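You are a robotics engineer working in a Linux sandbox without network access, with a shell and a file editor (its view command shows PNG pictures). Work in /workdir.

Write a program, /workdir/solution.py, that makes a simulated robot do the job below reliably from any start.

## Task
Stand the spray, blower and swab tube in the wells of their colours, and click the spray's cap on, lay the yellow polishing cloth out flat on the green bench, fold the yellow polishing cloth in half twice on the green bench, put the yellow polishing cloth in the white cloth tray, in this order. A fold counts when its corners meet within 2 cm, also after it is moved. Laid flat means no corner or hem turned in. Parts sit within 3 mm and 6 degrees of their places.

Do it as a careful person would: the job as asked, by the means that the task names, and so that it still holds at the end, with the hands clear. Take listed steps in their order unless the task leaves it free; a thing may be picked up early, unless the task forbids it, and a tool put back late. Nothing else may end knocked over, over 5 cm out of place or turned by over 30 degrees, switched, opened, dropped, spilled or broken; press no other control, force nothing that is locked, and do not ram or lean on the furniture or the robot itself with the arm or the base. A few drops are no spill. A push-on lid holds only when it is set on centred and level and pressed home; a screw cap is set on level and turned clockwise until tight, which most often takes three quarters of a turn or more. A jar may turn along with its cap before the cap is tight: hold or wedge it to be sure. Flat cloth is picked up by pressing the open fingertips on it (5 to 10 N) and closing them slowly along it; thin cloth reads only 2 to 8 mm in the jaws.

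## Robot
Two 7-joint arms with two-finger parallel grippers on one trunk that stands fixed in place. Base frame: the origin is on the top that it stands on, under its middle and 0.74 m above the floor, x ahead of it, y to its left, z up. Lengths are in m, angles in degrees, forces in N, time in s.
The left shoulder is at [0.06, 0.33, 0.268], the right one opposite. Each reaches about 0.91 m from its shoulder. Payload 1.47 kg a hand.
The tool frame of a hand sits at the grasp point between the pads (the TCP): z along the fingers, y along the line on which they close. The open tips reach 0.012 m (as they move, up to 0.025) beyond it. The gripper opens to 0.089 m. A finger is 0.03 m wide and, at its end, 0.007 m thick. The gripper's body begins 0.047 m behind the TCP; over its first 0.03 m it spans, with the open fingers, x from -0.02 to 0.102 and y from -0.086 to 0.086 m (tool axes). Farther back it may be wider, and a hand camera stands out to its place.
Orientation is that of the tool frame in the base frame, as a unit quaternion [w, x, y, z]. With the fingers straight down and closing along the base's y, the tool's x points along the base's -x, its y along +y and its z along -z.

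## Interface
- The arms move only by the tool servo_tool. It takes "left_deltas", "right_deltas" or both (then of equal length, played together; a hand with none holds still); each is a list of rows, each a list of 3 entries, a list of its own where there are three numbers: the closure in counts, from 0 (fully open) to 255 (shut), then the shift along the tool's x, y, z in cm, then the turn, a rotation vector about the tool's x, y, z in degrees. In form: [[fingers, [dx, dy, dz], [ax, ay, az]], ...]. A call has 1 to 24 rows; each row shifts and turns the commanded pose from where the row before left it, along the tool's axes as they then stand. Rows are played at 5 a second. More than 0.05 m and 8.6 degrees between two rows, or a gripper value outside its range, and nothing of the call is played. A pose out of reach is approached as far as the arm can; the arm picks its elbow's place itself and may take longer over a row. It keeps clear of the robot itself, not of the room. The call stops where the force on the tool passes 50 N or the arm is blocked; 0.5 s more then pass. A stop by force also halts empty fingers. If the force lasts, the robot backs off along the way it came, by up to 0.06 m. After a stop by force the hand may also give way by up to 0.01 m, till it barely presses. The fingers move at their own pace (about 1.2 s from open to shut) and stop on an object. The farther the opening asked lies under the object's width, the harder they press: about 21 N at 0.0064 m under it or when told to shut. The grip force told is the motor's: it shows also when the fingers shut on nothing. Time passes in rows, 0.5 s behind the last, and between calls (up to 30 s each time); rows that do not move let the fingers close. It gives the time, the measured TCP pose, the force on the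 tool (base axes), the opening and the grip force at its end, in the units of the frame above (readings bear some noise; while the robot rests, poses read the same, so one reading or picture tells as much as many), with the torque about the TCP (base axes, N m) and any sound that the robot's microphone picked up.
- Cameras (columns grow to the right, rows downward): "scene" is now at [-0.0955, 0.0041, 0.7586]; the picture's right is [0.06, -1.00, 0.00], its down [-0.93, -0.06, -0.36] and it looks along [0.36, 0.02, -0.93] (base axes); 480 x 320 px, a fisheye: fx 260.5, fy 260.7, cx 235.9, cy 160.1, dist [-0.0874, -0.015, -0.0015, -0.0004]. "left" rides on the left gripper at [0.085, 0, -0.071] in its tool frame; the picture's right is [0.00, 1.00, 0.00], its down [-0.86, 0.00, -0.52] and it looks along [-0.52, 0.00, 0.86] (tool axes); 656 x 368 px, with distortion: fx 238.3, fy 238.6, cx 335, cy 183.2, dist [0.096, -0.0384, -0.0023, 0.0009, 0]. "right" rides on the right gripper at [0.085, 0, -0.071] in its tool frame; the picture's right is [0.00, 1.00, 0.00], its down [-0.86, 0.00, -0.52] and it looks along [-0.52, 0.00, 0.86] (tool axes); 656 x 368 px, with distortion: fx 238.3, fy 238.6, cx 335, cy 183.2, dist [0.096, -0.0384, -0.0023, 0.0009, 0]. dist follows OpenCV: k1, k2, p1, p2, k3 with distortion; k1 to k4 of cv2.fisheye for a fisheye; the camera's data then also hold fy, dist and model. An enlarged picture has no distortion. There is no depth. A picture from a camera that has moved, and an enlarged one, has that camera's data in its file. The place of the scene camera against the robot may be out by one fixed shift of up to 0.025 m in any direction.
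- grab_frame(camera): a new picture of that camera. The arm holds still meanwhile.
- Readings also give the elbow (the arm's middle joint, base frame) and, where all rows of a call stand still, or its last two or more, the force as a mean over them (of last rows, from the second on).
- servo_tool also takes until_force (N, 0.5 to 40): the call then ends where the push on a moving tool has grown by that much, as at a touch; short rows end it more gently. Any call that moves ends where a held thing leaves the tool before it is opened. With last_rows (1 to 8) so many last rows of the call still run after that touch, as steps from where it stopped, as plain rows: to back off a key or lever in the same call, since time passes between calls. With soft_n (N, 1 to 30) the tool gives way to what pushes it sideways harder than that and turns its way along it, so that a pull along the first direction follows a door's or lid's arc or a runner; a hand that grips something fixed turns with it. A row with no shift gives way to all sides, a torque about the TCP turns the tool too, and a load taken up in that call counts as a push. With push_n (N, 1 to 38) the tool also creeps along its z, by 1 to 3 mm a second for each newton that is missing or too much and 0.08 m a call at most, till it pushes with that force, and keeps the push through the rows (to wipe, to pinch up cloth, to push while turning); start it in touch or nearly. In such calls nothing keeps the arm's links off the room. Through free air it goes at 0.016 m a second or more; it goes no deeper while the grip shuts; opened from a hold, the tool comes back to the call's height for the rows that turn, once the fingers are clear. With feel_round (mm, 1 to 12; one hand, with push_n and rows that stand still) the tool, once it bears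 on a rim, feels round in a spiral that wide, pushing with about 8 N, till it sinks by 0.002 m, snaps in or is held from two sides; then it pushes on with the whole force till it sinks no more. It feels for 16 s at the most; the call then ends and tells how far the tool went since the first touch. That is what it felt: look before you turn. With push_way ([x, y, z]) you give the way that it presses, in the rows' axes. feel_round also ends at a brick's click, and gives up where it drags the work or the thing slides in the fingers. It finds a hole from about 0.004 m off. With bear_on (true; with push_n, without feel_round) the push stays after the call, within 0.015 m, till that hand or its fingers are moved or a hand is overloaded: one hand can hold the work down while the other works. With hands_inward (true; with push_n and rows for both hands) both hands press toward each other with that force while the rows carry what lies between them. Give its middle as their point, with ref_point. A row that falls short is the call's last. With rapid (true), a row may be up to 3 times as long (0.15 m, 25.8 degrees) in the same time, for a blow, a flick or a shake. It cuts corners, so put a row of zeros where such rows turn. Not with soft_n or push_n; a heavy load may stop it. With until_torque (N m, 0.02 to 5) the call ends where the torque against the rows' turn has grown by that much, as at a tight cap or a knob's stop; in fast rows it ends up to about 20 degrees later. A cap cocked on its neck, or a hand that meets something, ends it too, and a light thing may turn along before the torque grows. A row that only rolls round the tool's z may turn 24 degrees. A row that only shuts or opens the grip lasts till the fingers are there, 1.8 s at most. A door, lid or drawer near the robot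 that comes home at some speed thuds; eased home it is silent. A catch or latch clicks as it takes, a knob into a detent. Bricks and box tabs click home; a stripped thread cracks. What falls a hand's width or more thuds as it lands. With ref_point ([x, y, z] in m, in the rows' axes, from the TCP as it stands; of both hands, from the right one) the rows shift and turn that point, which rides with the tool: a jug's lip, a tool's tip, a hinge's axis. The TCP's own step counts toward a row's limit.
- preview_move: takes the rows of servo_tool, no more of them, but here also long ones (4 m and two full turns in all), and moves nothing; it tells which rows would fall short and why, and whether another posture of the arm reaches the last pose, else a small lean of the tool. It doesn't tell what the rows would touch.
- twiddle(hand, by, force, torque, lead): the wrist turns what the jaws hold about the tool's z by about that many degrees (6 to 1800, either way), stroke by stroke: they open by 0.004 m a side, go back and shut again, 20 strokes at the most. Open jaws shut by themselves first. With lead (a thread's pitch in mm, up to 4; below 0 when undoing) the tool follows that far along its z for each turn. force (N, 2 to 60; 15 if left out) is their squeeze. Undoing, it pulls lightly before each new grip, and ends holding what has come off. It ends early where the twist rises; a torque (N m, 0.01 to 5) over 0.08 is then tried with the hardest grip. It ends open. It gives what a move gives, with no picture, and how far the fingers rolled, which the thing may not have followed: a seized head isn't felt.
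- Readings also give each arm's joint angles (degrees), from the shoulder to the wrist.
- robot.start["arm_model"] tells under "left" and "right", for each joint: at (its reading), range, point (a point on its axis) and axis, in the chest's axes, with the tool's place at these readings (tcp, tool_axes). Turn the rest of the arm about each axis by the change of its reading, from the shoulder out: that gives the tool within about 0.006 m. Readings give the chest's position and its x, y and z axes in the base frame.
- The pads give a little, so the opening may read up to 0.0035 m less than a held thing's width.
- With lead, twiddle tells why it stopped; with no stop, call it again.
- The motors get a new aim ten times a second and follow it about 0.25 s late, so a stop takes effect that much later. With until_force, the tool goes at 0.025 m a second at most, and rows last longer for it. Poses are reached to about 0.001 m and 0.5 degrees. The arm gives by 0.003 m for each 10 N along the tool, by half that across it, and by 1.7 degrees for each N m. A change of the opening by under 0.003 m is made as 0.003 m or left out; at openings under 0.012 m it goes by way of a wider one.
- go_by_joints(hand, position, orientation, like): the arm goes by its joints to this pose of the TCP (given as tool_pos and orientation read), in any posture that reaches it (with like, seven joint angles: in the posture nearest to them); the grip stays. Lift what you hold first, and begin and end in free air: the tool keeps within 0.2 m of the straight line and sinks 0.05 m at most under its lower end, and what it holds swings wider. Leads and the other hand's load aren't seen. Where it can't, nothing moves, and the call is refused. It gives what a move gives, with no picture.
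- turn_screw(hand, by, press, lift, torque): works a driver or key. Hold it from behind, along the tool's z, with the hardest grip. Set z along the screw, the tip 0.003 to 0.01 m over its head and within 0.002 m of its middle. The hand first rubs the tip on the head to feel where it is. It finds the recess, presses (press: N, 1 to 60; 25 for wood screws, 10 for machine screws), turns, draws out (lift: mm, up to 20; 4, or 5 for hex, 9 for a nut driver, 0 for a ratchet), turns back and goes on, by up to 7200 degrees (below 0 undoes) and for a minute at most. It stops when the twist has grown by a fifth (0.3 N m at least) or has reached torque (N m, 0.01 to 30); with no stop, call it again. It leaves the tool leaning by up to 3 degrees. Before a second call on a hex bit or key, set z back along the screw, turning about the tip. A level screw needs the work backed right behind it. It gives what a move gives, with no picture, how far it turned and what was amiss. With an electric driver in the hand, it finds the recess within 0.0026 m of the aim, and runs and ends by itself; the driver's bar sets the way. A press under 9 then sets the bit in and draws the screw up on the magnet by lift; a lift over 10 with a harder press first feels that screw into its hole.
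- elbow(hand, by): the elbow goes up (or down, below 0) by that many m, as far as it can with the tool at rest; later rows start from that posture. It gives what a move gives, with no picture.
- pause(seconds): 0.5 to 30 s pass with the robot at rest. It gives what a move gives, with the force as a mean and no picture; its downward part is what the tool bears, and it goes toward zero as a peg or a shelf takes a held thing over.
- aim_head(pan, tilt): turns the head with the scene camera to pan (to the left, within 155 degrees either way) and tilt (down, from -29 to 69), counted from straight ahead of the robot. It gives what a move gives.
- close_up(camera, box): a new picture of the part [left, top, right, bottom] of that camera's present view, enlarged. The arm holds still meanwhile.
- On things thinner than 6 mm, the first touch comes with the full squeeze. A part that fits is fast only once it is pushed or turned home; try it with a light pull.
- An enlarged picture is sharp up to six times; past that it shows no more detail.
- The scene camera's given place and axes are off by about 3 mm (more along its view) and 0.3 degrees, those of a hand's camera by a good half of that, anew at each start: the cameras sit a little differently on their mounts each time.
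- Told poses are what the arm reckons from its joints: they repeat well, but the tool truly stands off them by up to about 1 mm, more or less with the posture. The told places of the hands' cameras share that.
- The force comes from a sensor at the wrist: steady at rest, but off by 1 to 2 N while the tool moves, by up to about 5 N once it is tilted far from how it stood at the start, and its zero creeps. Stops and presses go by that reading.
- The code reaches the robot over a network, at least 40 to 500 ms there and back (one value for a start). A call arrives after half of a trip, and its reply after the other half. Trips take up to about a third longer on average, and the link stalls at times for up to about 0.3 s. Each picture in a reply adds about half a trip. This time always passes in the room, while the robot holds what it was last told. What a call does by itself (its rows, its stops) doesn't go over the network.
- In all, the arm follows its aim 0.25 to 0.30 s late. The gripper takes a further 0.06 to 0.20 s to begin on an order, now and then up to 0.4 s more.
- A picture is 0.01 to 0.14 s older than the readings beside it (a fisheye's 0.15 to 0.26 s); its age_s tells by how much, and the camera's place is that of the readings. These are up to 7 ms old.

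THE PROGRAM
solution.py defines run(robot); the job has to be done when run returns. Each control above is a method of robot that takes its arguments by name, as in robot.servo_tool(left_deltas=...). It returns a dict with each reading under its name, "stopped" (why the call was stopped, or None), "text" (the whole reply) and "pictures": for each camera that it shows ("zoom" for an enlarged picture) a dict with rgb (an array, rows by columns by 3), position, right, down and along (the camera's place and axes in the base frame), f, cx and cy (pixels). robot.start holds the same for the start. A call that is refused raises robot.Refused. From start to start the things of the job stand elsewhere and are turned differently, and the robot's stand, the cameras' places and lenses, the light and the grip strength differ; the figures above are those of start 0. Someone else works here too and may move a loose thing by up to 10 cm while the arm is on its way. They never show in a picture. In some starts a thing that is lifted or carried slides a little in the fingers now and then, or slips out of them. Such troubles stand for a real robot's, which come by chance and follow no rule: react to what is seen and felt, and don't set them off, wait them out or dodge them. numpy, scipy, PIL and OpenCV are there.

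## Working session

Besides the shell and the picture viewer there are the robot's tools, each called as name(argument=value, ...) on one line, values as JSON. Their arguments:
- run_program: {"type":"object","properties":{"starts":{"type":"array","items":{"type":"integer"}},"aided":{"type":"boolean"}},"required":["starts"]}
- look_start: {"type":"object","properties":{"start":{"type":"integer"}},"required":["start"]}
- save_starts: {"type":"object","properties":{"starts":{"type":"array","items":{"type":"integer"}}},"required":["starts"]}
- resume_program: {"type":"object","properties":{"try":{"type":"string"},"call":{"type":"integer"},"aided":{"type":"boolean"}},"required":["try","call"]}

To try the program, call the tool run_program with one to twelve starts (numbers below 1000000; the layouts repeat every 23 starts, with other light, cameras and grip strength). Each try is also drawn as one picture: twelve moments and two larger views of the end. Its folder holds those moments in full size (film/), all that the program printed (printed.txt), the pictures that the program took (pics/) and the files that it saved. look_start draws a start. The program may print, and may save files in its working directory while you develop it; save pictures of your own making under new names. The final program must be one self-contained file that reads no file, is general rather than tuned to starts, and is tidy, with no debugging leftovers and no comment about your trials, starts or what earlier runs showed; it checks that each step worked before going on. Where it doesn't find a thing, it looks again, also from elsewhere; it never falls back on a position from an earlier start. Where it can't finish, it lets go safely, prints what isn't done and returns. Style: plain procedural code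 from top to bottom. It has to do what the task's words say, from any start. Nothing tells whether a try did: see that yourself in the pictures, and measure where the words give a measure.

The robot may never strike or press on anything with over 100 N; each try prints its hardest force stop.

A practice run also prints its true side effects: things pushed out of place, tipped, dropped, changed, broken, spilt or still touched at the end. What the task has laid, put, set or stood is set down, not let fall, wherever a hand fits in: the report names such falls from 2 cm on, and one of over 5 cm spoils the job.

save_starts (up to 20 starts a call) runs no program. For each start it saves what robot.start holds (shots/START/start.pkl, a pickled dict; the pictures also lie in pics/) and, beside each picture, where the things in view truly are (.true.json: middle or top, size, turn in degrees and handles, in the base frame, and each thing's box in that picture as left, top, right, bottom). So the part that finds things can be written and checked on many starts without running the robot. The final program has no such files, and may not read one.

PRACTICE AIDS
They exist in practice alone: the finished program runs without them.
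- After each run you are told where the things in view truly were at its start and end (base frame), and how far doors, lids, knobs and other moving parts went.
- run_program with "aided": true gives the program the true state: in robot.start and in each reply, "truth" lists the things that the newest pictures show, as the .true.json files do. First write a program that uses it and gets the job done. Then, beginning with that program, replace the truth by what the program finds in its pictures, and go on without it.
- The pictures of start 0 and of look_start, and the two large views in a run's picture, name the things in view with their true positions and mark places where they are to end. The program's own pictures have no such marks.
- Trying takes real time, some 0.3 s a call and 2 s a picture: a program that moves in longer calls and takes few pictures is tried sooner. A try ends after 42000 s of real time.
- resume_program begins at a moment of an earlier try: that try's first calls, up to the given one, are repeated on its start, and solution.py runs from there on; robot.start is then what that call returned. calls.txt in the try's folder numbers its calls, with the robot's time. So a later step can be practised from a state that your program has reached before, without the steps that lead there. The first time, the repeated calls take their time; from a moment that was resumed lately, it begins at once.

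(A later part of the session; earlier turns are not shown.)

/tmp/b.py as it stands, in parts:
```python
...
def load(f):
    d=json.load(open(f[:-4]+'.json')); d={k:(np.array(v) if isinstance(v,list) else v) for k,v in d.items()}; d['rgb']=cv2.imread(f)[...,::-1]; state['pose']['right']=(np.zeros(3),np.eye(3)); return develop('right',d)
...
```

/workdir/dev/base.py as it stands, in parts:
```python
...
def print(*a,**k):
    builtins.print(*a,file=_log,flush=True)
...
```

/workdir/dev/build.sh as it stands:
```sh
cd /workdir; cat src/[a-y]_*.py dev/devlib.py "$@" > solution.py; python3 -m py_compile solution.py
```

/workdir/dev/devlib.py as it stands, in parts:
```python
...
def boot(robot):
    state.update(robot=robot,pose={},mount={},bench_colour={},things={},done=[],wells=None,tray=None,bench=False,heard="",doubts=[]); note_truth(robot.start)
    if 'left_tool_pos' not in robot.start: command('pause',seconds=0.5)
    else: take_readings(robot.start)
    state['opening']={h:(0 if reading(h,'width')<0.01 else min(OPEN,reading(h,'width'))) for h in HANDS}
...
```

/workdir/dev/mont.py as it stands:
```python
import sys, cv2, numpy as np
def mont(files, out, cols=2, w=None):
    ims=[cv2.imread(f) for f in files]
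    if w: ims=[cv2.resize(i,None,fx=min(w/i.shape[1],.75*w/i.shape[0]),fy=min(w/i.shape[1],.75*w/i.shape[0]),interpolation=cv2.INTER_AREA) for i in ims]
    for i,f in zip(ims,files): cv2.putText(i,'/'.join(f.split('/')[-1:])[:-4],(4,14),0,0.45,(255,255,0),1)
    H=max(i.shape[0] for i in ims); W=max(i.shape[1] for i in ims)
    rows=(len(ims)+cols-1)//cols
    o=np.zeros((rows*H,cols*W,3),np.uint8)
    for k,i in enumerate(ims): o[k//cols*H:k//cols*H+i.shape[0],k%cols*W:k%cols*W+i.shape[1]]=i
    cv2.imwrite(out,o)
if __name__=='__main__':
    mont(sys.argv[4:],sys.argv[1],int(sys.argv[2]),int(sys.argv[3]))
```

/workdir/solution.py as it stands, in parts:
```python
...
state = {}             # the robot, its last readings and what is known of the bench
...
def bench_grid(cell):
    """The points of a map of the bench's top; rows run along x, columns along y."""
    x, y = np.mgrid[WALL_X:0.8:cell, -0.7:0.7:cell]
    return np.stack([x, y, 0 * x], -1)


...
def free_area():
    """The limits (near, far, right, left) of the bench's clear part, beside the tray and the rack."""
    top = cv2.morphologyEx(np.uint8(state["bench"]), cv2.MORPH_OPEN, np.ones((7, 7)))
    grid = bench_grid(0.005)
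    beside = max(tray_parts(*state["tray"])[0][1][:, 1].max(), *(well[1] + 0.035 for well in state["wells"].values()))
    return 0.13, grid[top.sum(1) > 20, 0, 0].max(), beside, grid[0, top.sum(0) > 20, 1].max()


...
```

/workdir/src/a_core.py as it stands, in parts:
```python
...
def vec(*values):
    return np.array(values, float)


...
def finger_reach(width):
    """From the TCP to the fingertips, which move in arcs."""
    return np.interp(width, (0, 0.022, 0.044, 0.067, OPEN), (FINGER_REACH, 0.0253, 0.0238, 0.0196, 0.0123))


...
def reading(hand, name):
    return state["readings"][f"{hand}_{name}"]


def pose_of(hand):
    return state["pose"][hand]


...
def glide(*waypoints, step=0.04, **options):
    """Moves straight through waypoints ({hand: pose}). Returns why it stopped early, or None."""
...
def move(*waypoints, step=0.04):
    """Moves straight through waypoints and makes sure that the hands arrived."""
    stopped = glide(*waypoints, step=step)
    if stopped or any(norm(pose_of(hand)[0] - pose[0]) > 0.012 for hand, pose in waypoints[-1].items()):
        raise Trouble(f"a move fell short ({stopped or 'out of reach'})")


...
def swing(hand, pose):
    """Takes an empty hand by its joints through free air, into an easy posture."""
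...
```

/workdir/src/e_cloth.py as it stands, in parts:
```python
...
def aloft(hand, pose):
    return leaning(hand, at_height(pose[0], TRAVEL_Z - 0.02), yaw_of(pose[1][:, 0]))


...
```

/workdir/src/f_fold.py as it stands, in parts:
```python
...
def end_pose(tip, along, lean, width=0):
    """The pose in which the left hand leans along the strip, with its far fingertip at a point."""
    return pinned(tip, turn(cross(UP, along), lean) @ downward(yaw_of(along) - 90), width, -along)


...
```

```bash
cd /workdir; cat src/f_fold.py; cat dev/devlib.py dev/hooks.py dev/clothlog.py dev/e18.py dev/last.sh
```

```text
# ---------------------------------------------------------------- the first fold

SPAN = 0.033           # how far inside an edge the cloth is pinned when it is scooped
TOP_INSET = 0.027      # how far inside the lower hem the pinned spots are laid
LOWER_LAG = 0.2        # how far the lower hem trails the hands when half of the cloth has been laid


def scoop(hand, edge, out, yaw, span, step):
    """Pins the cloth with one finger, span inside an edge, and sweeps the other up to it over the bench.

    The hand rolls, as the pinning finger stands higher by step. The cloth stays where it lies."""
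    def pose(width, z):
        roll = np.degrees(np.arcsin(step / (max(width, 0.025) + 0.007)))
        return pinned(at_height(edge - span * out, step + z), turn(cross(UP, out), roll) @ downward(yaw), width, out)
    widths = np.r_[[span + 0.008] * 4, np.linspace(span + 0.008, 0.012, 8), [0] * 4]
    play({hand: [raised(pose_of(hand), 0.04)]}, widths[:1])
    move({hand: pose(widths[0], 0.025)}, step=0.03)
    glide({hand: pose(widths[0], 0.01)}, {hand: pose(widths[0], 0.002)}, step=0.006)
    play({hand: [pose(width, 0.002) for width in widths]}, widths, push_n=6)


def take_corner(hand, spot, own):
    """Looks at a corner of the flat cloth from close by, and scoops up its hem beside it."""
    point, hem, end = spot
    out = cross(hem, UP)
    for _ in range(3):
        move({hand: leaning(hand, at_height(point, 0.09), yaw_of(hem) + own)})
        guess = point + end * OFF_CORNER * hem + OFF_HEM * out
        corner = corner_near(photograph(hand), guess, -end * hem, -out)
        if corner is None or norm(at_height(corner - guess, 0)) > 0.025:
            raise Trouble("the cloth's corner is not where it was")
        scoop(hand, corner - end * OFF_CORNER * hem, out, yaw_of(hem) + own, SPAN, THICKNESS)
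        if has_cloth([hand]):
            return
    raise Trouble("the fingers missed the cloth")


def lower_hem():
    """The middle of the place for the lower hem: along x, up to the far edge, where the left hand can get under it."""
    _, far, right, _ = free_area()
    return vec(far - 0.018 - CLOTH[1] / 2, max(right + 0.08, far - 0.555), 0)


def laying_over(grips, half, middle, yaw):
    """The waypoints that bring the held hem down on the lower hem, which runs through middle along yaw."""
    profile = ((0.1, 0.075), (0.065, 0.047), (TOP_INSET + 0.008, 0.02), (TOP_INSET, 0.005))
    return through(grips, [(middle + back * heading(yaw + 90) + z * UP, yaw, half) for back, z in profile])


def laying_half(grips, half, way):
    """The waypoints that sweep the lower half of the hanging cloth onto the bench and turn back over it, or None."""
    hang, hem = CLOTH[0] - SPAN, lower_hem()
    profile = ((-0.08, hang + 0.02), (0.075, hang - 0.03), (LOWER_LAG, 0.09), (0.15, 0.087), (0.1, 0.075))
    waypoints = through(grips, [(hem - ahead * heading(way) + z * UP, way + 90, half) for ahead, z in profile])
    return waypoints if is_clear(waypoints + laying_over(grips, half, hem, way + 90)) else None


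def first_fold_plans(corners):
    """Ways to take the flat cloth by both ends of a long hem."""
    tips = [dict(point=corners[k], onward=unit(corners[k - 3] - corners[k]), back=unit(corners[k - 1] - corners[k]))
            for k in range(4)]
    hems = sorted(zip(tips, tips[1:] + tips), key=lambda hem: -norm(hem[0]["point"] - hem[1]["point"]))[:2]
    hung = lower_hem() + [0, -0.05, CLOTH[0]]
    for (a, b), (first, last) in itertools.product(sorted(hems, key=lambda hem: -hem[0]["onward"] @ [1, -1, 0]),
                                                   (HANDS, HANDS[::-1])):
        yield plan_hold({first: corner_pinch(a, -1), last: corner_pinch(b, 1)}, -90, hung, laying_half)


def fold_lengthwise(points):
    """Hangs the flat cloth by a long hem, lays its lower half on the bench, and lays the upper half back over that."""
    plan = first_plan(first_fold_plans(fit_rectangle(points)))
    grips, way = plan["grips"], plan["way"]
    hover_over(plan["poses"])
    for hand, (_, own) in grips.items():
        take_corner(hand, plan["spots"][hand], own)
    first, last = (tips_of(hand) for hand in grips)
    half = norm(last - first) / 2 - 0.002
    draw(lifting(grips, (first + last) / 2, yaw_of(last - first), half, plan["hung"], way))
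    draw(first_plan([laying_half(grips, half, way)]))
    along = heading(way + 90)
    first, last = (corner_near(photograph(hand), lower_hem() + end * (half + OFF_CORNER) * along, -end * along,
                               -heading(way), 0.005) for hand, (end, _) in grips.items())
    if first is None or last is None or abs(norm(last - first) - CLOTH[1]) > 0.025:
        raise Trouble("the cloth's lower half did not lie flat")
    draw(laying_over(grips, half, (first + last) / 2, yaw_of(last - first)), step=0.015)
    put_hem_down(heading(yaw_of(last - first) - 90), 2 * THICKNESS)
    lift_off(grips)


# ---------------------------------------------------------------- the second fold

OVERHANG = 0.02        # how far the strip is slid over the bench's edge, to be taken by its faces
OFF_SIDE = 0.045       # how far from its open corner the strip's end is taken


def look_at_folded():
    """The folded cloth's corners, counterclockwise from the near open one, its length and width, and its raggedness."""
    corners, _, stray = shape_of(look_at_cloth(("left", (lower_hem() + [0.12, 0.07, 0.3], downward(0, 10)))))
    corners = np.roll(corners, -np.argmin(corners @ [1, 1, 0]), 0) * [1, 1, 0]
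    sides = norm(np.roll(corners, -1, 0) - corners)
    return corners, sides[::2].mean(), sides[1::2].mean(), stray


def bench_edge(picture, y):
    """Where the bench's far edge is in x, as a picture shows it on both sides of y."""
    x, across = np.meshgrid(free_area()[1] + np.arange(-0.03, 0.03, 0.0005), y + np.linspace(-0.2, 0.2, 41))
    bench = sample(picture["colour"]["bench"], project(picture, np.stack([x, across, 0 * x], -1)))
    clear = (bench[:, :20].min(1) > 0.5) & (bench[:, -20:].max(1) < 0.5)
    if clear.sum() < 3:
        raise Trouble("the bench's edge was not found")
    return x[0, 0] + 0.0005 * np.median((bench[clear] > 0.3).sum(1))


def slide_strip(corners, distance):
    """Slides the strip along its crease, by a fingertip on that: there both layers follow."""
    along = unit(corners[2] - corners[3])
    spot = (corners[2] - (0.025 + max(distance, 0.02)) * along if distance > 0 else corners[3] + 0.07 * along)
    pose = tips_at(spot - 0.012 * cross(UP, along) + 0.004 * UP, downward(yaw_of(along) - 90))
    hover_over({"left": pose})
    state["opening"]["left"] = 0
    move({"left": shifted(pose, 0.03 * UP)})
    glide({"left": pose}, step=0.007)
    play({"left": [shifted(pose, share * distance * along) for share in np.r_[0, 0, np.linspace(0, 1, 11)]]}, push_n=3)
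    glide({"left": shifted(pose_of("left"), 0.04 * UP)}, step=0.02)


def end_pose(tip, along, lean, width=0):
    """The pose in which the left hand leans along the strip, with its far fingertip at a point."""
    return pinned(tip, turn(cross(UP, along), lean) @ downward(yaw_of(along) - 90), width, -along)


def clamp_end(spot, along):
    """Brings a finger up under the strip's end where it overhangs the bench's edge, and shuts the other on it.

    Returns the hand's lean."""
    def path(lean):
        deep = 0.01 - 0.08 * np.sin(np.radians(lean))
        return [end_pose(spot + out * along + z * UP, along, lean, 0.08)
                for out, z in ((0.035, 0.03), (0.035, deep), (0.014, deep), (0.006, -0.008), (0.004, 0.002))]
    lean = first_plan(lean for lean in (25, 22, 19, 16) if all(posture("left", pose) for pose in path(lean)))
    hover_over({"left": path(lean)[0]})
    state["opening"]["left"] = 0.08
    move({"left": path(lean)[0]})
    move({"left": path(lean)[1]}, step=0.012)
    move(*({"left": pose} for pose in path(lean)[2:]), step=0.005)
    widths = np.r_[np.linspace(0.08, 0.012, 9), [0] * 4]
    play({"left": [end_pose(spot + 0.004 * along + (0.005 - width / 27) * UP, along, lean, width) for width in widths]},
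         widths)
    return lean


def take_end(corners, length):
    """Slides the strip over the bench's edge and takes both layers of that end. Returns the hand's lean."""
    edge = bench_edge(photograph("left"), corners[1][1])
    for _ in range(5):
        along = unit(corners[1] - corners[0] + corners[2] - corners[3])
        near = corners[0] + OFF_SIDE * unit(corners[3] - corners[0])
        on_bench = (edge - near[0]) / along[0]
        if abs(length - on_bench - OVERHANG) > 0.006:
            slide_strip(corners, on_bench + OVERHANG + 0.003 - length)
        else:
            lean = clamp_end(near + on_bench * along, along)
            if reading("left", "width") > 0.0022:
                return corners, along, lean
            let_go(["left"], -along)
        corners = look_at_folded()[0]
    raise Trouble("the strip's end could not be taken")


def fold_crosswise(corners, length):
    """Carries the strip's far end over to its near end."""
    corners, along, lean = take_end(corners, length)
    start, across = at_height(tips_of("left"), 0), cross(UP, along)
    aside = (start - corners[1]) @ across

    def arc(corner, *stations):
        in_jaws = length - (start - corner) @ along
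        goal = corner + aside * across + (in_jaws - 0.004) * along
        back = next((back for back in (15, 10, 5) if posture("left", end_pose(goal, along, -back))), 0)
        return [{"left": end_pose(start + share * (goal - start) + z * UP, along, tilt * (lean if tilt > 0 else back))}
                for share, z, tilt in stations]
    draw(arc(corners[0], (0.05, 0.035, 0.8), (0.15, 0.065, 0.4), (0.33, 0.085, 0), (0.7, 0.08, -0.7)), step=0.02)
    corner = corner_near(photograph("left"), corners[0], along, across, 0.004)
    corner = corners[0] if corner is None or norm(corner - corners[0]) > 0.02 else corner
    draw(arc(corner, (0.95, 0.045, -1), (1, 0.025, -1), (1, 0.01, -1)), step=0.015)
    tips, axes, widths = tips_of("left"), pose_of("left")[1], np.linspace(0.016, 0.04, 5)
    play({"left": [pinned(tips + width * abs(axes[2, 1]) * UP, axes, width, -along) for width in widths]}, widths)
    glide({"left": shifted(pose_of("left"), 0.035 * UP)}, step=0.012)
    pat([{"left": corner + a * along + b * across} for a, b in ((0.02, OFF_SIDE + 0.03), (0.02, OFF_SIDE), (0.009, 0.012))],
        {"left": -unit(along + across)}, 4 * THICKNESS)


# ---------------------------------------------------------------- stowing the cloth

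def stowing(grip, facing, yaw):
    """The waypoints that swing the packet round on the bench by its closed side, and draw it over the tray's rim.

    It is kept low all the way: hanging, its layers would shift."""
    x, y, tray_yaw = state["tray"]
    way = min((tray_yaw + 90, tray_yaw - 90), key=lambda way: heading(way)[1])
    tray, swept, radius = vec(x, y, 0), (facing - way) % 360, 0.11
    before = tray - max(0.21, (tray - grip) @ heading(way) - 0.12) * heading(way)
    pivots = grip - radius * heading(facing), before - radius * heading(way)
    stations = [(pivots[0] + share * (pivots[1] - pivots[0]) + radius * heading(facing - share * swept) + 0.012 * UP,
                 share * (swept + 6)) for share in np.linspace(0, 1, 13)]
    stations += [(tray + ahead * heading(way) + z * UP, swept + 6)
                 for ahead, z in ((-0.16, 0.045), (-0.04, 0.045), (0.02, 0.035), (0.052, 0.012))]
    return [{"right": leaning("right", tips, yaw - turned)} for tips, turned in stations]


def stow_cloth(corners):
    """Takes the packet by its closed long side and draws it into the tray."""
    edge, out = (corners[2] + corners[3]) / 2, cross(UP, unit(corners[2] - corners[3]))
    grip, facing = edge - SPAN * out, yaw_of(out)
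    yaw = facing + 90
    waypoints = stowing(grip, facing, yaw)
    hover_over(waypoints[0])
    scoop("right", edge, out, yaw, SPAN + 0.003, 3 * THICKNESS)
    draw(waypoints, step=0.02)
    set_opening(["right"], 0.028)
    glide({"right": shifted(pose_of("right"), 0.05 * UP)}, step=0.012)


# ======== dev only
import builtins, pickle, time
np.set_printoptions(precision=4,suppress=True,linewidth=170)
_log=open('log.txt','w'); _t0=time.time(); _n=[0]; TRUTH={}
def log(*a):
    builtins.print(f"[{_n[0]} {state.get('readings',{}).get('clock',0):.0f}s {time.time()-_t0:.0f}r]",*a,file=_log,flush=True)
def note_truth(r):
    for t in r.get('truth') or []:
        if 'centre' in t: TRUTH[t['name']]=t
        elif t['name']=='green bench': TRUTH['bench']=t
_command=command
def command(name,**kw):
    r=_command(name,**kw); _n[0]+=1; note_truth(r)
    if r.get('stopped'): log('STOP',name,r['stopped'][:110].replace('the force on the tool changed by as much as was asked','touch').split(';')[0])
    return r
def boot(robot):
    state.update(robot=robot,pose={},mount={},bench_colour={},things={},done=[],wells=None,tray=None,bench=False,heard="",doubts=[]); note_truth(robot.start)
    if 'left_tool_pos' not in robot.start: command('pause',seconds=0.5)
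    else: take_readings(robot.start)
    state['opening']={h:(0 if reading(h,'width')<0.01 else min(OPEN,reading(h,'width'))) for h in HANDS}
def show(tag,h):
    log(tag,h,reading(h,'tool_pos'),'F',reading(h,'wrist_force'),'w',reading(h,'width'),reading(h,'finger_force'),'J',reading(h,'joint angles'))
def cloth_truth(): return TRUTH.get('yellow polishing cloth')
def cinfo(tag):
    c=cloth_truth()
    if not c: return None
    k=np.array(c['own_corners']); log(tag,'open',c['lies_open'],'top',c['top_z'],k.tolist(),'sides',norm(k-np.roll(k,-1,0)).round(3)); return k
NAMES={'spray':'cleaner spray','blower':'dust blower','swab tube':'swab tube','cap':'spray cap'}
def short(v):
    if isinstance(v,dict): return '{..}' if 'goal_yaw' not in v else short(tuple(v[k] for k in ('hand','yaw','tilt','goal_yaw')))+('' if v.get('home',1) else short(v['goal']))
    if isinstance(v,np.ndarray): return str(v.round(4).tolist()) if v.size<=4 else '[]'
    if isinstance(v,(tuple,list)): return '('+','.join(short(x) for x in v[:5])+')'
    if isinstance(v,(float,np.floating)): return f'{v:.4g}'
    return str(v)
def trace(*names):
    for n in names:
        def wrapper(*a,_f=globals()[n],_n=n,**k):
            r=_f(*a,**k); log(_n,short(a),'->',short(r)); return r
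        globals()[n]=wrapper
def true_place(name):
    t=TRUTH.get(NAMES[name]); return None if t is None else (t['centre'],t['tilt'])
def K():
    TRUTH.pop('yellow polishing cloth',None); command('grab_frame',camera='scene'); c=cloth_truth()
    return np.array(c['own_corners']) if c else np.zeros((4,3))
def gaps(tag):
    k=K(); log(tag,(k*1000).round().astype(int).tolist(),'gaps',(norm(k-np.roll(k,-1,0))*1000).round(),(norm(k[:2]-k[2:])*1000).round()); return k
def after(name,f):
    g=globals()[name]
    def w(*a,**k):
        r=g(*a,**k); f(r,*a); return r
    globals()[name]=w
def _cn(r,pic,guess,*a):
    c=cloth_truth()
    if c and r is not None:
        k=np.array(c['own_corners']); i=np.argsort(norm(k-r))[:2]; log('corner',(1000*(r-guess)[:2]).round(),'truth-found',[(1000*(k[j]-r)).round().tolist() for j in i if norm(k[j]-r)<.04])
    else: log('corner',r,guess)
after('corner_near',_cn)
after('scoop',lambda r,h,*a:log('scoop',h,reading(h,'width'),reading(h,'finger_force')))
after('pinch',lambda r,p:log('pinch',[reading(h,'width') for h in p]))
after('stretch',lambda r,*a:log('stretch',round(2*(r+OFF_CORNER)+.015,3)))
after('bench_edge',lambda r,*a:log('edge',round(r,4),free_area()[1]))
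after('clamp_end',lambda r,*a:(log('clamp',r,reading('left','width')),gaps('clamped')))
after('look_at_folded',lambda r:log('folded',np.round(r[1:],4),r[0][:,:2].round(3).tolist()))
after('is_flat',lambda r,p:log('flat?',r,shape_of(p)[1].round(3),round(shape_of(p)[2],3)))
_let_go=let_go
def let_go(hands,way):
    gaps('held'); _let_go(hands,way)
VIEWS=[]; LAST={}
def top_view(p,pts=None,tag=''):
    x,y=np.mgrid[.65:.05:-.002,.46:-.34:-.002]
    im=np.ascontiguousarray(sample(np.float32(p['rgb']),project(p,np.stack([x,y,0*x+.003],-1))).astype(np.uint8)[...,::-1])
    c=cloth_truth()
    if c:
        for i,k in enumerate(c['own_corners']): cv2.circle(im,UV(k),2,(255,0,0),-1); cv2.putText(im,f"{i}" + (f"^{k[2]*1000:.0f}" if k[2]>0.008 else ''),UV(k),0,.4,(255,0,0),1)
        tag+=f" open {c['lies_open']}"
    if pts is not None:
        for t in find_tips(pts): cv2.putText(im,f"{t['worth']*9.4:.0f}",tuple(np.add(UV(t['point']),(-8,12))),0,.35,(0,0,255),1)
    cv2.putText(im,tag,(2,12),0,.45,(255,255,255),1)
    VIEWS.append(im); save_views()
def UV(q): return (int((.46-q[1])*500),int((.65-q[0])*500))
def save_views():
    v=VIEWS+[0*VIEWS[0]]*(-len(VIEWS)%4)
    cv2.imwrite('views.png',np.vstack([np.hstack(v[i:i+4]) for i in range(0,len(v),4)]))
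_outline=cloth_outline
def cloth_outline(p,*a,**k):
    pts=_outline(p,*a,**k); top_view(p,pts,str(_n[0]))
    LAST.setdefault('shots',[]).append(dict(pic={k:v for k,v in p.items() if k not in('colour','blurred','smooth','light')},truth=cloth_truth(),pts=pts,call=_n[0]))
    pickle.dump(dict(shots=LAST['shots'],state={k:v for k,v in state.items() if k not in('robot','readings')}),open('out.pkl','wb'))
    return pts
_pinch=pinch
def pinch(poses,*a,**k):
    if VIEWS:
        for h,(q,R) in poses.items(): cv2.line(VIEWS[-1],UV(q-R[:,1]*.02),UV(q+R[:,1]*.02),(0,0,0) if h=='left' else (255,0,255),2)
        save_views()
    return _pinch(poses,*a,**k)
def reboot(robot,run):
    boot(robot); o=pickle.load(open(f'/workdir/runs/{run}/out.pkl','rb'))['state']
    for k in ('mount','bench_colour','things','wells','tray','bench'): state[k]=o[k]
def snap(name,p): cv2.imwrite(name+'.png',p['rgb'][...,::-1])
def rows(hand,items,**o):
    """items: (width, base-frame shift)"""
    R=pose_of(hand)[1]; state['opening'][hand]=items[-1][0]
    return command('servo_tool',**{hand+'_deltas':[[int(round(255*(1-w/OPEN))),(100*np.asarray(d,float)@R).tolist(),[0,0,0]] for w,d in items]},**o)
def tipcam(hand,name):
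    p=pose_of(hand); t=p[0]+p[1][:,2]*0.02; snap(name,close_up(hand,[t+p[1][:,1]*.07,t-p[1][:,1]*.07,t+[0,0,.02]],4))
def peek(hand,point,name,r=0.06):
    point=np.asarray(point,float); snap(name,close_up(hand,[point+[a*r,b*r,0] for a in(-1,1) for b in(-1,1)],2))
def over(hand,point,yaw,z=0.12):
    return leaning(hand,at_height(point,z),yaw)
def wrench(hand,tag):
    R=pose_of(hand)[1]; log(tag,hand,'z',round(pose_of(hand)[0][2],4),'F',np.round(reading(hand,'wrist_force')@R,1),'T',np.round(reading(hand,'torque')@R,3),'w',reading(hand,'width'),'tilt',np.degrees(R[2,:2]).round(2))
def press(hand,n,force,w=None):
    w=state['opening'][hand] if w is None else w
    return rows(hand,[(w,[0,0,0])]*n,push_n=force,bear_on=True)
def sceneshot(name,pts,r=0.03):
    s=command('grab_frame',camera='scene')['pictures']['scene']
    A=np.array([s['right'],s['down'],s['along']]); q=(np.asarray(pts,float)-s['position'])@A.T
    px=cv2.fisheye.distortPoints((q[:,:2]/q[:,2:])[None],np.array([[s['f'],0,s['cx']],[0,s['fy'],s['cy']],[0,0,1]]),np.array(s['dist'],float))[0]
    m=(px.min(0)+px.max(0))/2; h=max(np.ptp(px[:,0])/3,np.ptp(px[:,1])/2)/2+6; m=np.clip(m,[3*h,2*h],[480-3*h,320-2*h])
    snap(name,command('close_up',camera='scene',box=[int(v) for v in (m[0]-3*h,m[1]-2*h,m[0]+3*h,m[1]+2*h)])['pictures']['zoom'])
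def both(hands,widths,force,still=3):
    d={h+'_deltas':[[int(round(255*(1-state['opening'][h]/OPEN))),[0,0,0],[0,0,0]]]*still+[[int(round(255*(1-w/OPEN))),[0,0,0],[0,0,0]] for w in widths] for h in hands}
    for h in hands: state['opening'][h]=widths[-1]
    return command('servo_tool',**d,push_n=force)
def topshot(name,pts,hand='left'):
    c=np.mean(pts,0); look_from(hand,(vec(min(c[0]+.1,.56),c[1],0.3),downward(0,10)))
    snap(name,close_up(hand,pts,25))
def tip_pose(tips,yaw,tilt=0):
    R=downward(yaw,tilt); return np.asarray(tips,float)-FINGER_REACH*R[:,2]+UP*0.015*abs(np.sin(np.radians(tilt))),R
def shot(n,hands=HANDS):
    k=gaps(n); sceneshot(n,list(k)+[pose_of(h)[0] for h in hands])
def rel(path,ws): return [[int(round(255*(1-w/OPEN))),(100*a[1].T@(b[0]-a[0])).tolist(),Rotation.from_matrix(a[1].T@b[1]).as_rotvec(degrees=True).tolist()] for w,a,b in zip(ws[1:],path,path[1:])]
def send(hand,path,ws,**o):
    state['opening'][hand]=ws[-1]; return command('servo_tool',**{hand+'_deltas':rel(path,ws)},**o)
def run(robot):
    reboot(robot,RUN)
    try:
        fold_lengthwise(look_at_cloth()); c,l,w,s=look_at_folded(); gaps('FOLD1')
        fold_crosswise(c,l); c,l,w,s=look_at_folded(); gaps('FOLD2')
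        stow_cloth(c); look_at_cloth(('right',(vec(state['tray'][0]+.1,state['tray'][1],.26),downward(0,10)))); gaps('END')
    except Trouble as t: log('TROUBLE',t); print(t)
RUN='028_start1'
# usage: last.sh cols width files...   (log + montage of the newest run folder)
cd /workdir; d=$(ls -d runs/* | tail -1); echo $d; cut -c1-220 $d/log.txt; cd $d; c=$1; w=$2; shift; shift
[ -n "$c" ] && python3 ../../dev/mont.py /tmp/m.png $c $w $(eval ls $@)
```

```bash
cd /workdir; cut -c1-200 runs/049_start1/log.txt; ls runs/049_start1 runs/049_start1/pics | head -80; cat runs/049_start1/calls.txt | tail -100 | cut -c1-100 | head -5
```

```text
[6 154s 8r] corner [ 2. -3.] truth-found [[2.0, -0.0, 8.0]]
[10 164s 21r] scoop left 0.0029 9.9
[12 165s 28r] corner [-3. -2.] truth-found [[3.0, 2.0, 1.0]]
[16 174s 55r] scoop right 0.0029 5.0
[21 188s 107r] corner [ -7. -16.] truth-found [[-2.0, 4.0, 12.0]]
[22 188s 109r] corner [  1. -20.] truth-found [[-4.0, 6.0, 13.0]]
[24 192s 121r] held [[586, 55, 8], [587, 41, 13], [215, 41, 12], [239, 65, 28]] gaps [ 15. 372.  38. 348.] [371. 349.]
[35 215s 152r] folded [0.3809 0.1496 0.0061] [[0.217, 0.036], [0.593, 0.037], [0.594, 0.186], [0.207, 0.186]]
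[36 215s 152r] FOLD1 [[586, 36, 6], [588, 36, 5], [216, 36, 6], [219, 37, 9]] gaps [  2. 372.   4. 367.] [370. 369.]
[37 215s 153r] edge 0.6105 0.6100000000000001
[45 232s 176r] folded [0.3731 0.1497 0.0046] [[0.244, 0.054], [0.618, 0.033], [0.618, 0.183], [0.247, 0.203]]
[50 245s 196r] clamp 22 0.0024
[51 245s 197r] clamped [[619, 34, 17], [622, 36, 14], [248, 52, 6], [252, 53, 9]] gaps [  5. 374.   5. 368.] [372. 370.]
[53 249s 214r] corner [ 5. -3.] truth-found [[-1.0, 1.0, 6.0], [3.0, 2.0, 9.0]]
[62 270s 262r] folded [0.195  0.155  0.0116] [[0.227, 0.056], [0.411, 0.038], [0.423, 0.197], [0.218, 0.207]]
[63 270s 263r] FOLD2 [[224, 56, 2], [232, 51, 9], [235, 58, 1], [238, 58, 3]] gaps [12. 11.  4. 14.] [11. 11.]
[69 287s 301r] scoop right 0.0051 28.0
[78 305s 396r] END [[530, -116, 7], [526, -113, 15], [515, -116, 7], [514, -117, 8]] gaps [ 9. 14.  2. 16.] [15. 14.]
runs/049_start1:
calls.txt
film
film.png
log.txt
out.pkl
pics
printed.txt
solution.py
views.png

runs/049_start1/pics:
083_left.json
083_left.png
085_left.json
085_left.png
090_left.json
090_left.png
097_right.json
097_right.png
108_left.json
108_left.png
109_right.json
109_right.png
111_scene.json
111_scene.png
124_left.json
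124_left.png
125_scene.json
125_scene.png
126_left.json
126_left.png
135_left.json
135_left.png
142_scene.json
142_scene.png
144_left.json
144_left.png
154_left.json
154_left.png
155_scene.json
155_scene.png
171_right.json
171_right.png
172_scene.json
172_scene.png
40 93.5 s servo_tool
41 97.4 s go_by_joints
42 100.7 s go_by_joints
43 102.7 s servo_tool
44 102.9 s grab_frame
```

View /workdir/runs/049_start1/views.png

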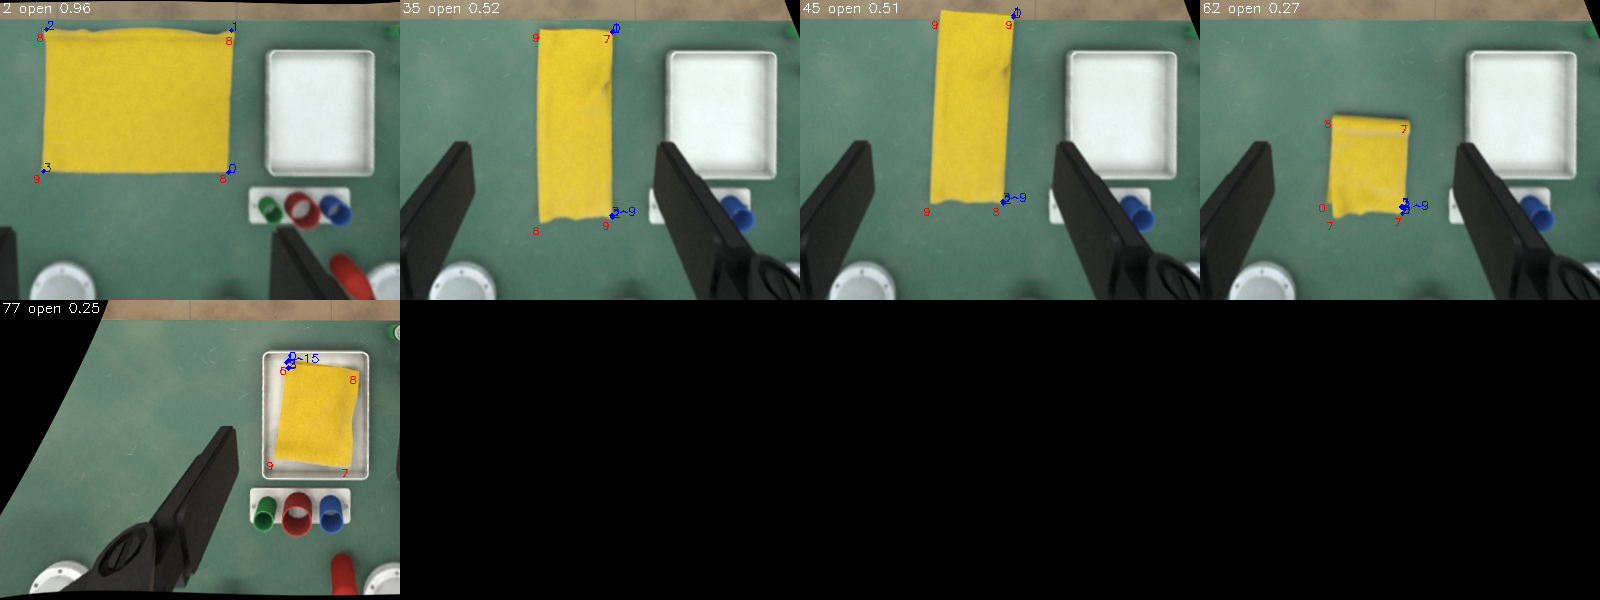

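```bash
cd /workdir; python3 - <<'E'
import json,glob
for s in (0,1,7):
    f=sorted(glob.glob(f'shots/{s}/**/*scene*.true.json',recursive=True))
    if f:
        t=json.load(open(f[0])); t=t if isinstance(t,list) else t.get('things',t)
        for x in t:
            if 'bench' in x['name']: print(s,x)
E
cat runs/049_start1/pics/126_left.json; python3 dev/mont.py /tmp/m.png 2 1400 runs/049_start1/pics/126_left.png runs/049_start1/pics/135_left.png runs/049_start1/film/*0[5-6]*
```

```text
0 {'name': 'green bench', 'top': [0.21, 0.05, 0.0], 'size': [0.86, 0.78], 'yaw': 90.0}
1 {'name': 'green bench', 'top': [0.21, 0.05, 0.0], 'size': [0.86, 0.78], 'yaw': 90.0}
7 {'name': 'green bench', 'top': [0.16, -0.05, 0.0], 'size': [0.86, 0.78], 'yaw': 90.0}
{"position": [0.5989, 0.1247, 0.3858], "right": [-0.001, -1.0, -0.0008], "down": [-0.9324, 0.0007, 0.3612], "along": [-0.3612, 0.0012, -0.9324], "f": 238.3, "cx": 335.0, "cy": 183.2, "fy": 238.6, "dist": [0.096, -0.0384, -0.0023, 0.0009, 0], "model": "radial", "age_s": 0.044}
```

View /tmp/m.png

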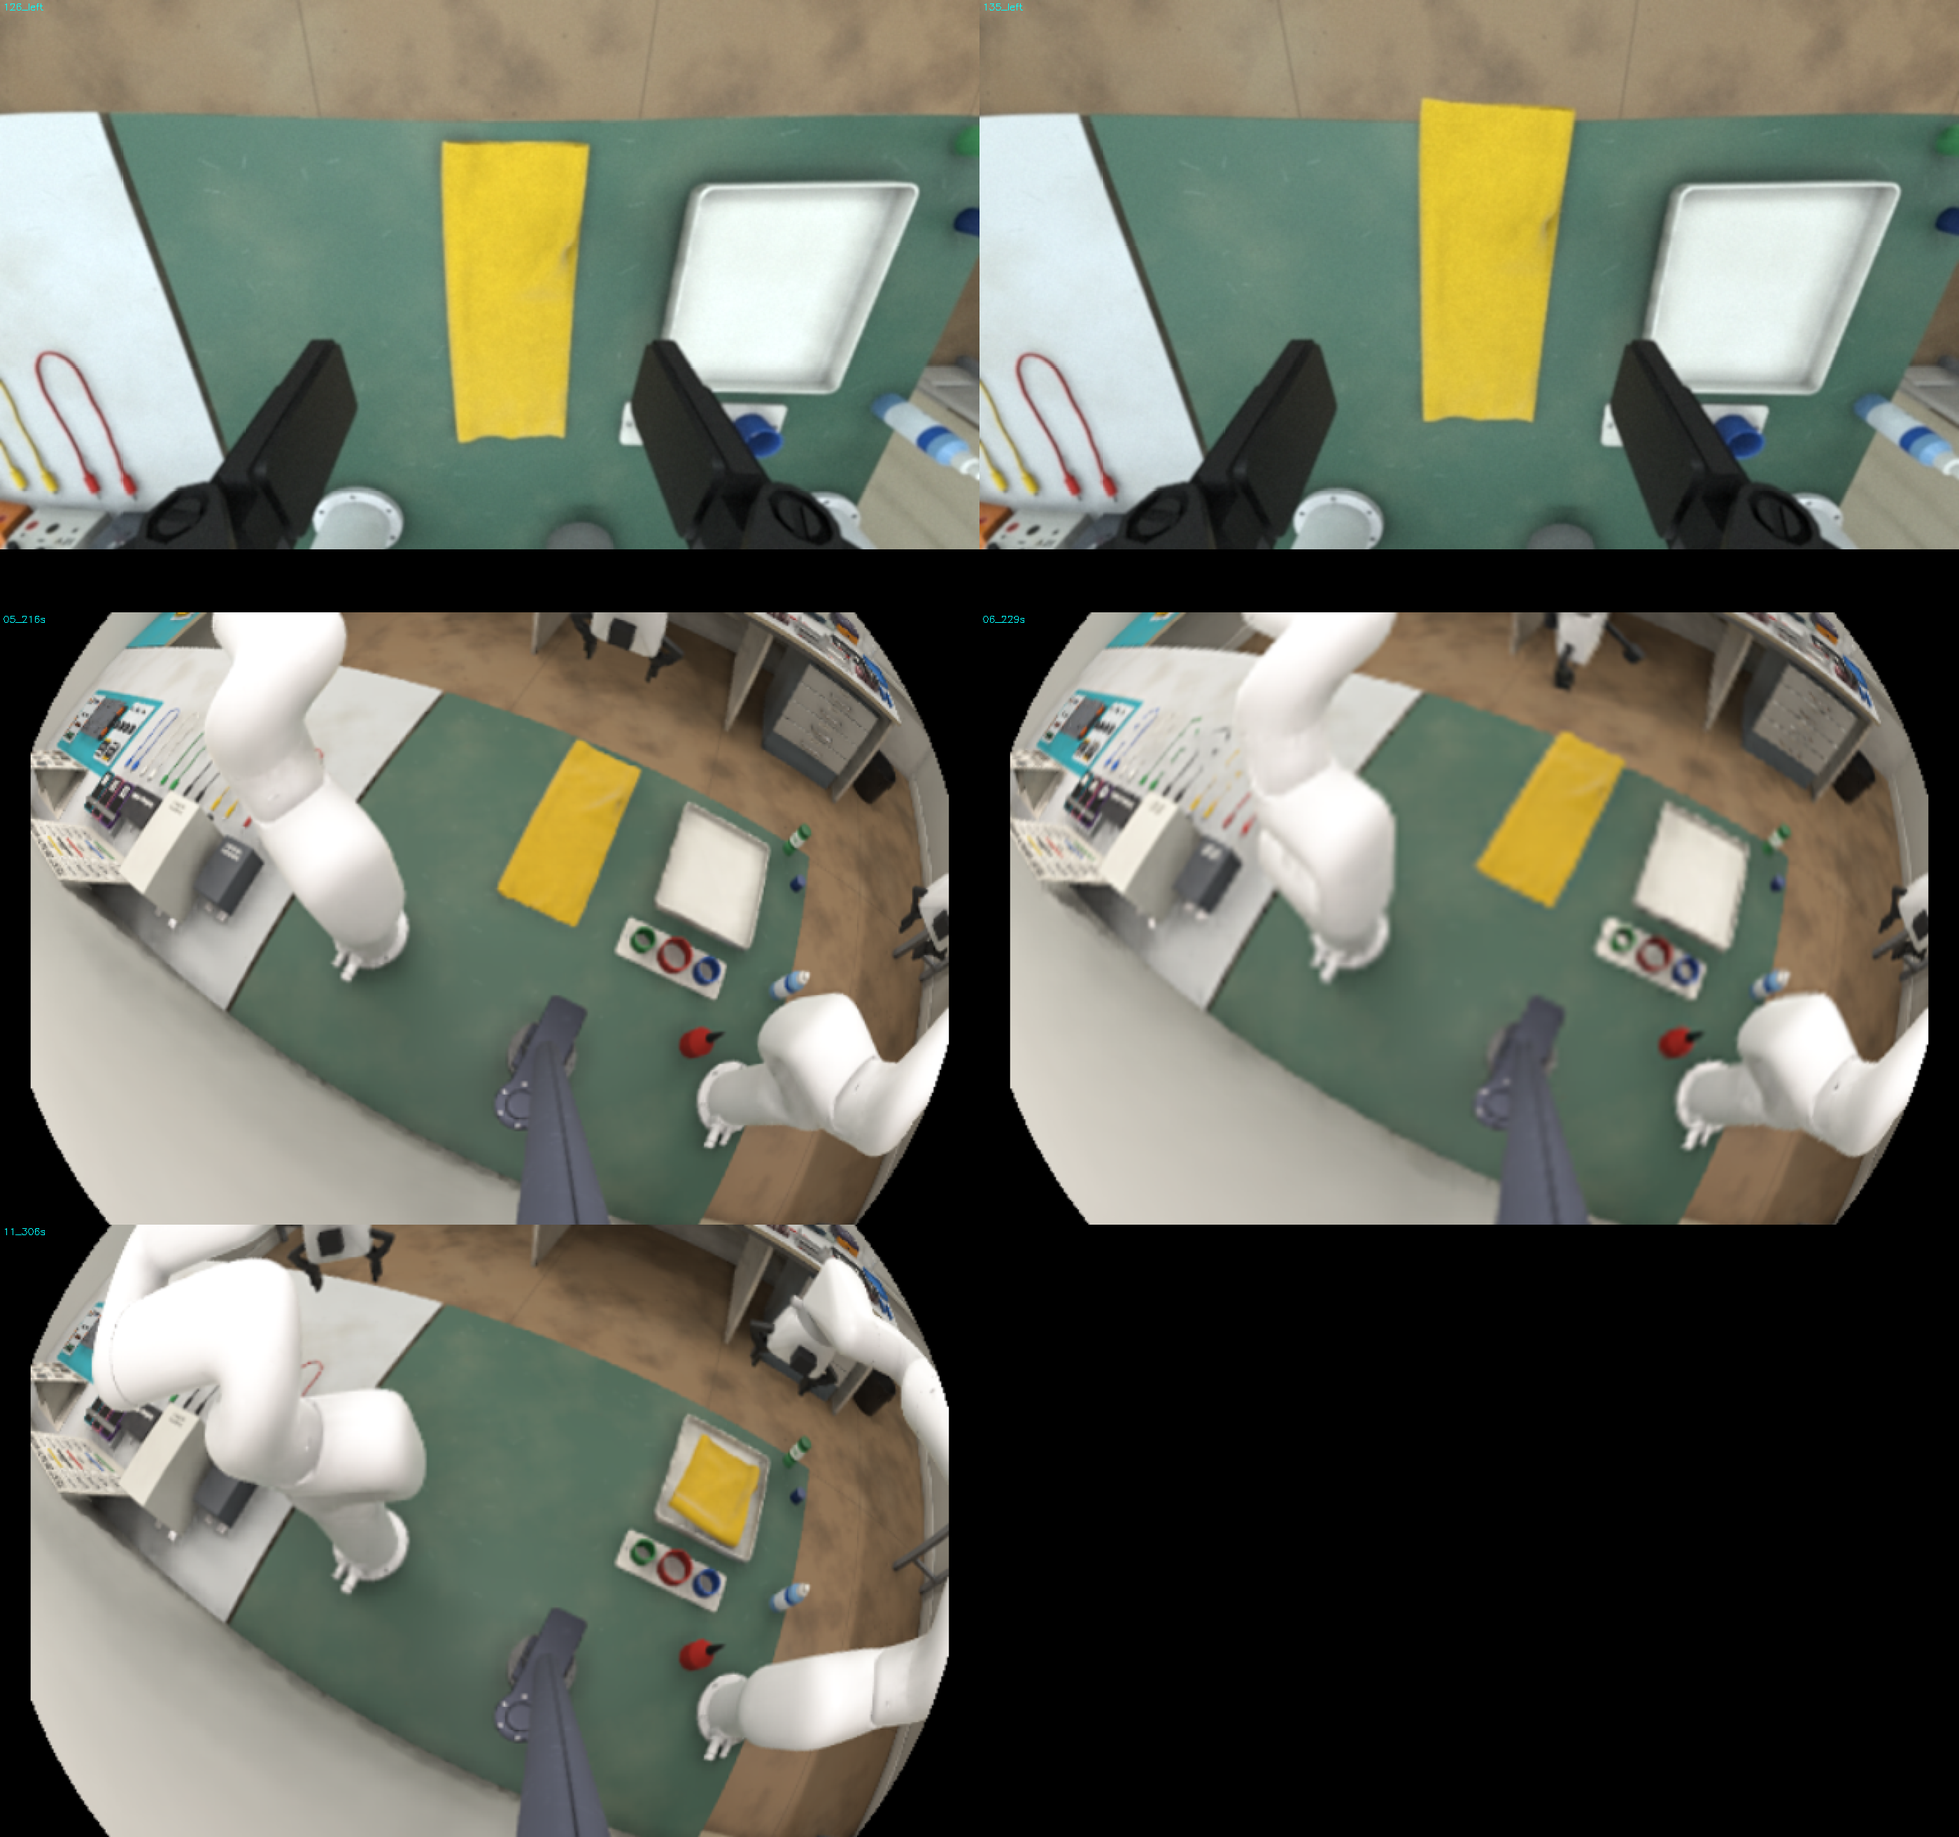

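```bash
cd /workdir; cat dev/e22.py | cut -c1-260; cut -c1-250 runs/045*/log.txt; python3 - <<'E'
import pickle,numpy as np
exec(open('solution.py').read().split('# ======== dev only')[0])
for r in ('028_start1','028_start6','028_start7','028_start9'):
    try: o=pickle.load(open(f'runs/{r}/out.pkl','rb'))['state']
    except Exception as e: print(e); continue
    state.update(o); top=cv2.morphologyEx(np.uint8(state["bench"]), cv2.MORPH_OPEN, np.ones((7, 7))); g=bench_grid(.005)
    print(r,free_area(),g[0,top.sum(0)>20,1].min(),state['tray'])
E
```

```text
def reach_of(w): return np.interp(w,(0,.022,.033,.044,.067,.0888),(.0244,.0253,.0245,.0238,.0196,.0123))
def run(robot):
    reboot(robot,'028_start1')
    k=gaps('start'); hand='left'; F=0.6; ys=0.175; OV=0.024; LEAN=25
    slide=F+OV-k[:2,0].mean()
    p=tip_pose([F-0.01-slide,ys-0.012,0.004],-90); state['opening'][hand]=0
    hover_over({hand:p}); move({hand:shifted(p,0.02*UP)}); glide({hand:p},step=0.006)
    press(hand,3,3); rows(hand,[(0,[slide/10,0,0])]*10,push_n=3); wrench(hand,'slid'); k=gaps('slid')
    glide({hand:shifted(pose_of(hand),0.04*UP)},step=0.02); shot('a',[hand])
    y=k[:2,1].mean()+0.06
    def P(x,z,w,lean=LEAN,y=y):
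        R=turn([0,1,0],lean)@downward(-90); return vec(x,y,z)-reach_of(w)*R[:,2]+R[:,1]*w/2,R
    W=0.08; state['opening'][hand]=W; log(posture(hand,P(F+.03,.03,W)),posture(hand,P(F+.03,-.026,W)))
    move({hand:P(F+.03,.03,W)}); move({hand:P(F+.028,-.026,W)},step=0.012); tipcam(hand,'b')
    move({hand:P(F+.012,-.026,W)},{hand:P(F+.004,-.008,W)},{hand:P(F+.003,.002,W)},step=0.005); tipcam(hand,'c')
    ws=np.r_[np.linspace(W,0.01,9),0]; send(hand,[P(F+.003,.002+.003*(1-w/W),w) for w in ws],ws); wrench(hand,'shut'); tipcam(hand,'d'); k=gaps('clamped')
    xe=k[2:,0].mean(); ye=k[2:,1].mean()+0.06
    Q=lambda s,z,lean:{hand:P(F+s*(xe+0.02-F),z,0,lean,y+s*(ye-y))}
    move(Q(.05,.035,20),Q(.15,.065,10),Q(.33,.085,0),step=0.02); shot('e',[hand])
    move(Q(.65,.075,-10),step=0.02); shot('f',[hand])
    move(Q(.92,.035,-15),Q(1,.01,-15),step=0.015); shot('g',[hand]); tipcam(hand,'h')
    ws=np.linspace(0,0.04,6); send(hand,[P(xe+.02,.01+.26*w,w,-15,ye) for w in ws],ws)
    gaps('opened'); glide({hand:shifted(pose_of(hand),[-.025,0,0])},step=0.006); glide({hand:shifted(pose_of(hand),[0,0,.05])},step=0.02); gaps('end')
    topshot('i',[vec(xe+.09+a,ye+b,0) for a in (-.12,.12) for b in (-.1,.1)])
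[1 195s 141r] start [[0.566, 0.042, 0.005], [0.571, 0.038, 0.003], [0.196, 0.038, 0.007], [0.209, 0.038, 0.016]] gaps [  7. 375.  16. 357.] [370. 362.]
[6 206s 161r] slid left z 0.0266 F [ 0.1  1.4 -3.2] T [0.02 0.06 0.02] w 0.0 tilt [-0.08  0.08]
[7 206s 163r] slid [[0.613, 0.043, 0.002], [0.618, 0.042, 0.0], [0.242, 0.054, 0.006], [0.255, 0.054, 0.016]] gaps [  5. 376.  16. 358.] [371. 364.]
[9 208s 167r] a [[0.613, 0.043, 0.003], [0.618, 0.042, 0.001], [0.242, 0.054, 0.006], [0.255, 0.054, 0.016]] gaps [  5. 376.  16. 358.] [371. 364.]
[11 208s 168r] (array([ 19.4402,  55.4228,   0.    ,  59.8064,   8.0864,  88.5218, -72.3878]), array([0.3156, 0.2398, 0.3911]), array([0.639 , 0.1257, 0.3152])) (array([ 19.5145,  60.1159,   0.    ,  60.749 ,   8.1617,  82.9335, -73.0709]), array([0.
[17 218s 191r] shut left z 0.0298 F [-0.3  3.4 -3.4] T [-0.02   0.059  0.038] w 0.0029 tilt [ 0.02 24.06]
[19 218s 194r] clamped [[0.62, 0.041, 0.003], [0.623, 0.046, 0.011], [0.249, 0.054, 0.006], [0.262, 0.054, 0.016]] gaps [ 10. 374.  16. 358.] [371. 361.]
[21 222s 211r] e [[0.477, 0.039, 0.096], [0.495, 0.05, 0.098], [0.249, 0.054, 0.006], [0.262, 0.054, 0.017]] gaps [ 21. 263.  17. 230.] [246. 247.]
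[25 224s 228r] f [[0.362, 0.044, 0.081], [0.386, 0.053, 0.09], [0.249, 0.054, 0.006], [0.262, 0.054, 0.017]] gaps [ 27. 161.  17. 119.] [136. 144.]
[29 228s 251r] g [[0.26, 0.046, 0.03], [0.282, 0.063, 0.036], [0.243, 0.053, 0.004], [0.252, 0.059, 0.02]] gaps [28. 51. 19. 18.] [32. 34.]
[34 231s 268r] opened [[0.258, 0.045, 0.029], [0.254, 0.057, 0.021], [0.243, 0.053, 0.004], [0.249, 0.056, 0.016]] gaps [15. 21. 14. 19.] [30.  7.]
[37 234s 271r] end [[0.258, 0.045, 0.029], [0.254, 0.057, 0.021], [0.243, 0.053, 0.004], [0.249, 0.056, 0.016]] gaps [15. 21. 14. 19.] [30.  7.]
028_start1 (0.13, np.float64(0.6100000000000001), np.float64(-0.040316665405685376), np.float64(0.49)) -0.38499999999999995 [ 4.29925980e-01 -1.70315547e-01  1.79685364e+02]
028_start6 (0.13, np.float64(0.6100000000000001), np.float64(-0.08941375229276173), np.float64(0.44000000000000017)) -0.43499999999999994 [  0.43130598  -0.2197512  180.15295009]
[Errno 2] No such file or directory: 'runs/028_start7/out.pkl'
028_start9 (0.13, np.float64(0.56), np.float64(-0.0887420629086932), np.float64(0.44000000000000017)) -0.43999999999999995 [ 0.37895038 -0.21995262  0.04602248]
```

```bash
cd /workdir; cat > dev/e25.py <<'E'
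def run(robot):
    boot(robot)
    along=vec(1,0,0)
    for z in (-0.006,-0.015):
        P=lambda x,z: end_pose(vec(x,0.3,z),along,25,0.08)
        if z==-0.006:
            state['opening']['left']=0.08; swing('left',aloft('left',P(.65,.03)))
        move({'left':P(.645,.03)}); move({'left':P(.64,z)},step=0.012)
        glide({'left':P(.59,z)},step=0.003,until_force=3)
        p=pose_of('left'); w=reading('left','width'); t=p[0]+finger_reach(w)*p[1][:,2]+w/2*np.sign(p[1][0,1])*p[1][:,1]
        print(z,t,reading('left','wrist_force'))
        move({'left':P(.64,z)},step=0.012)
    move({'left':P(.645,.05)})
E
sh dev/build.sh dev/e25.py
```

```text
(no output)
```

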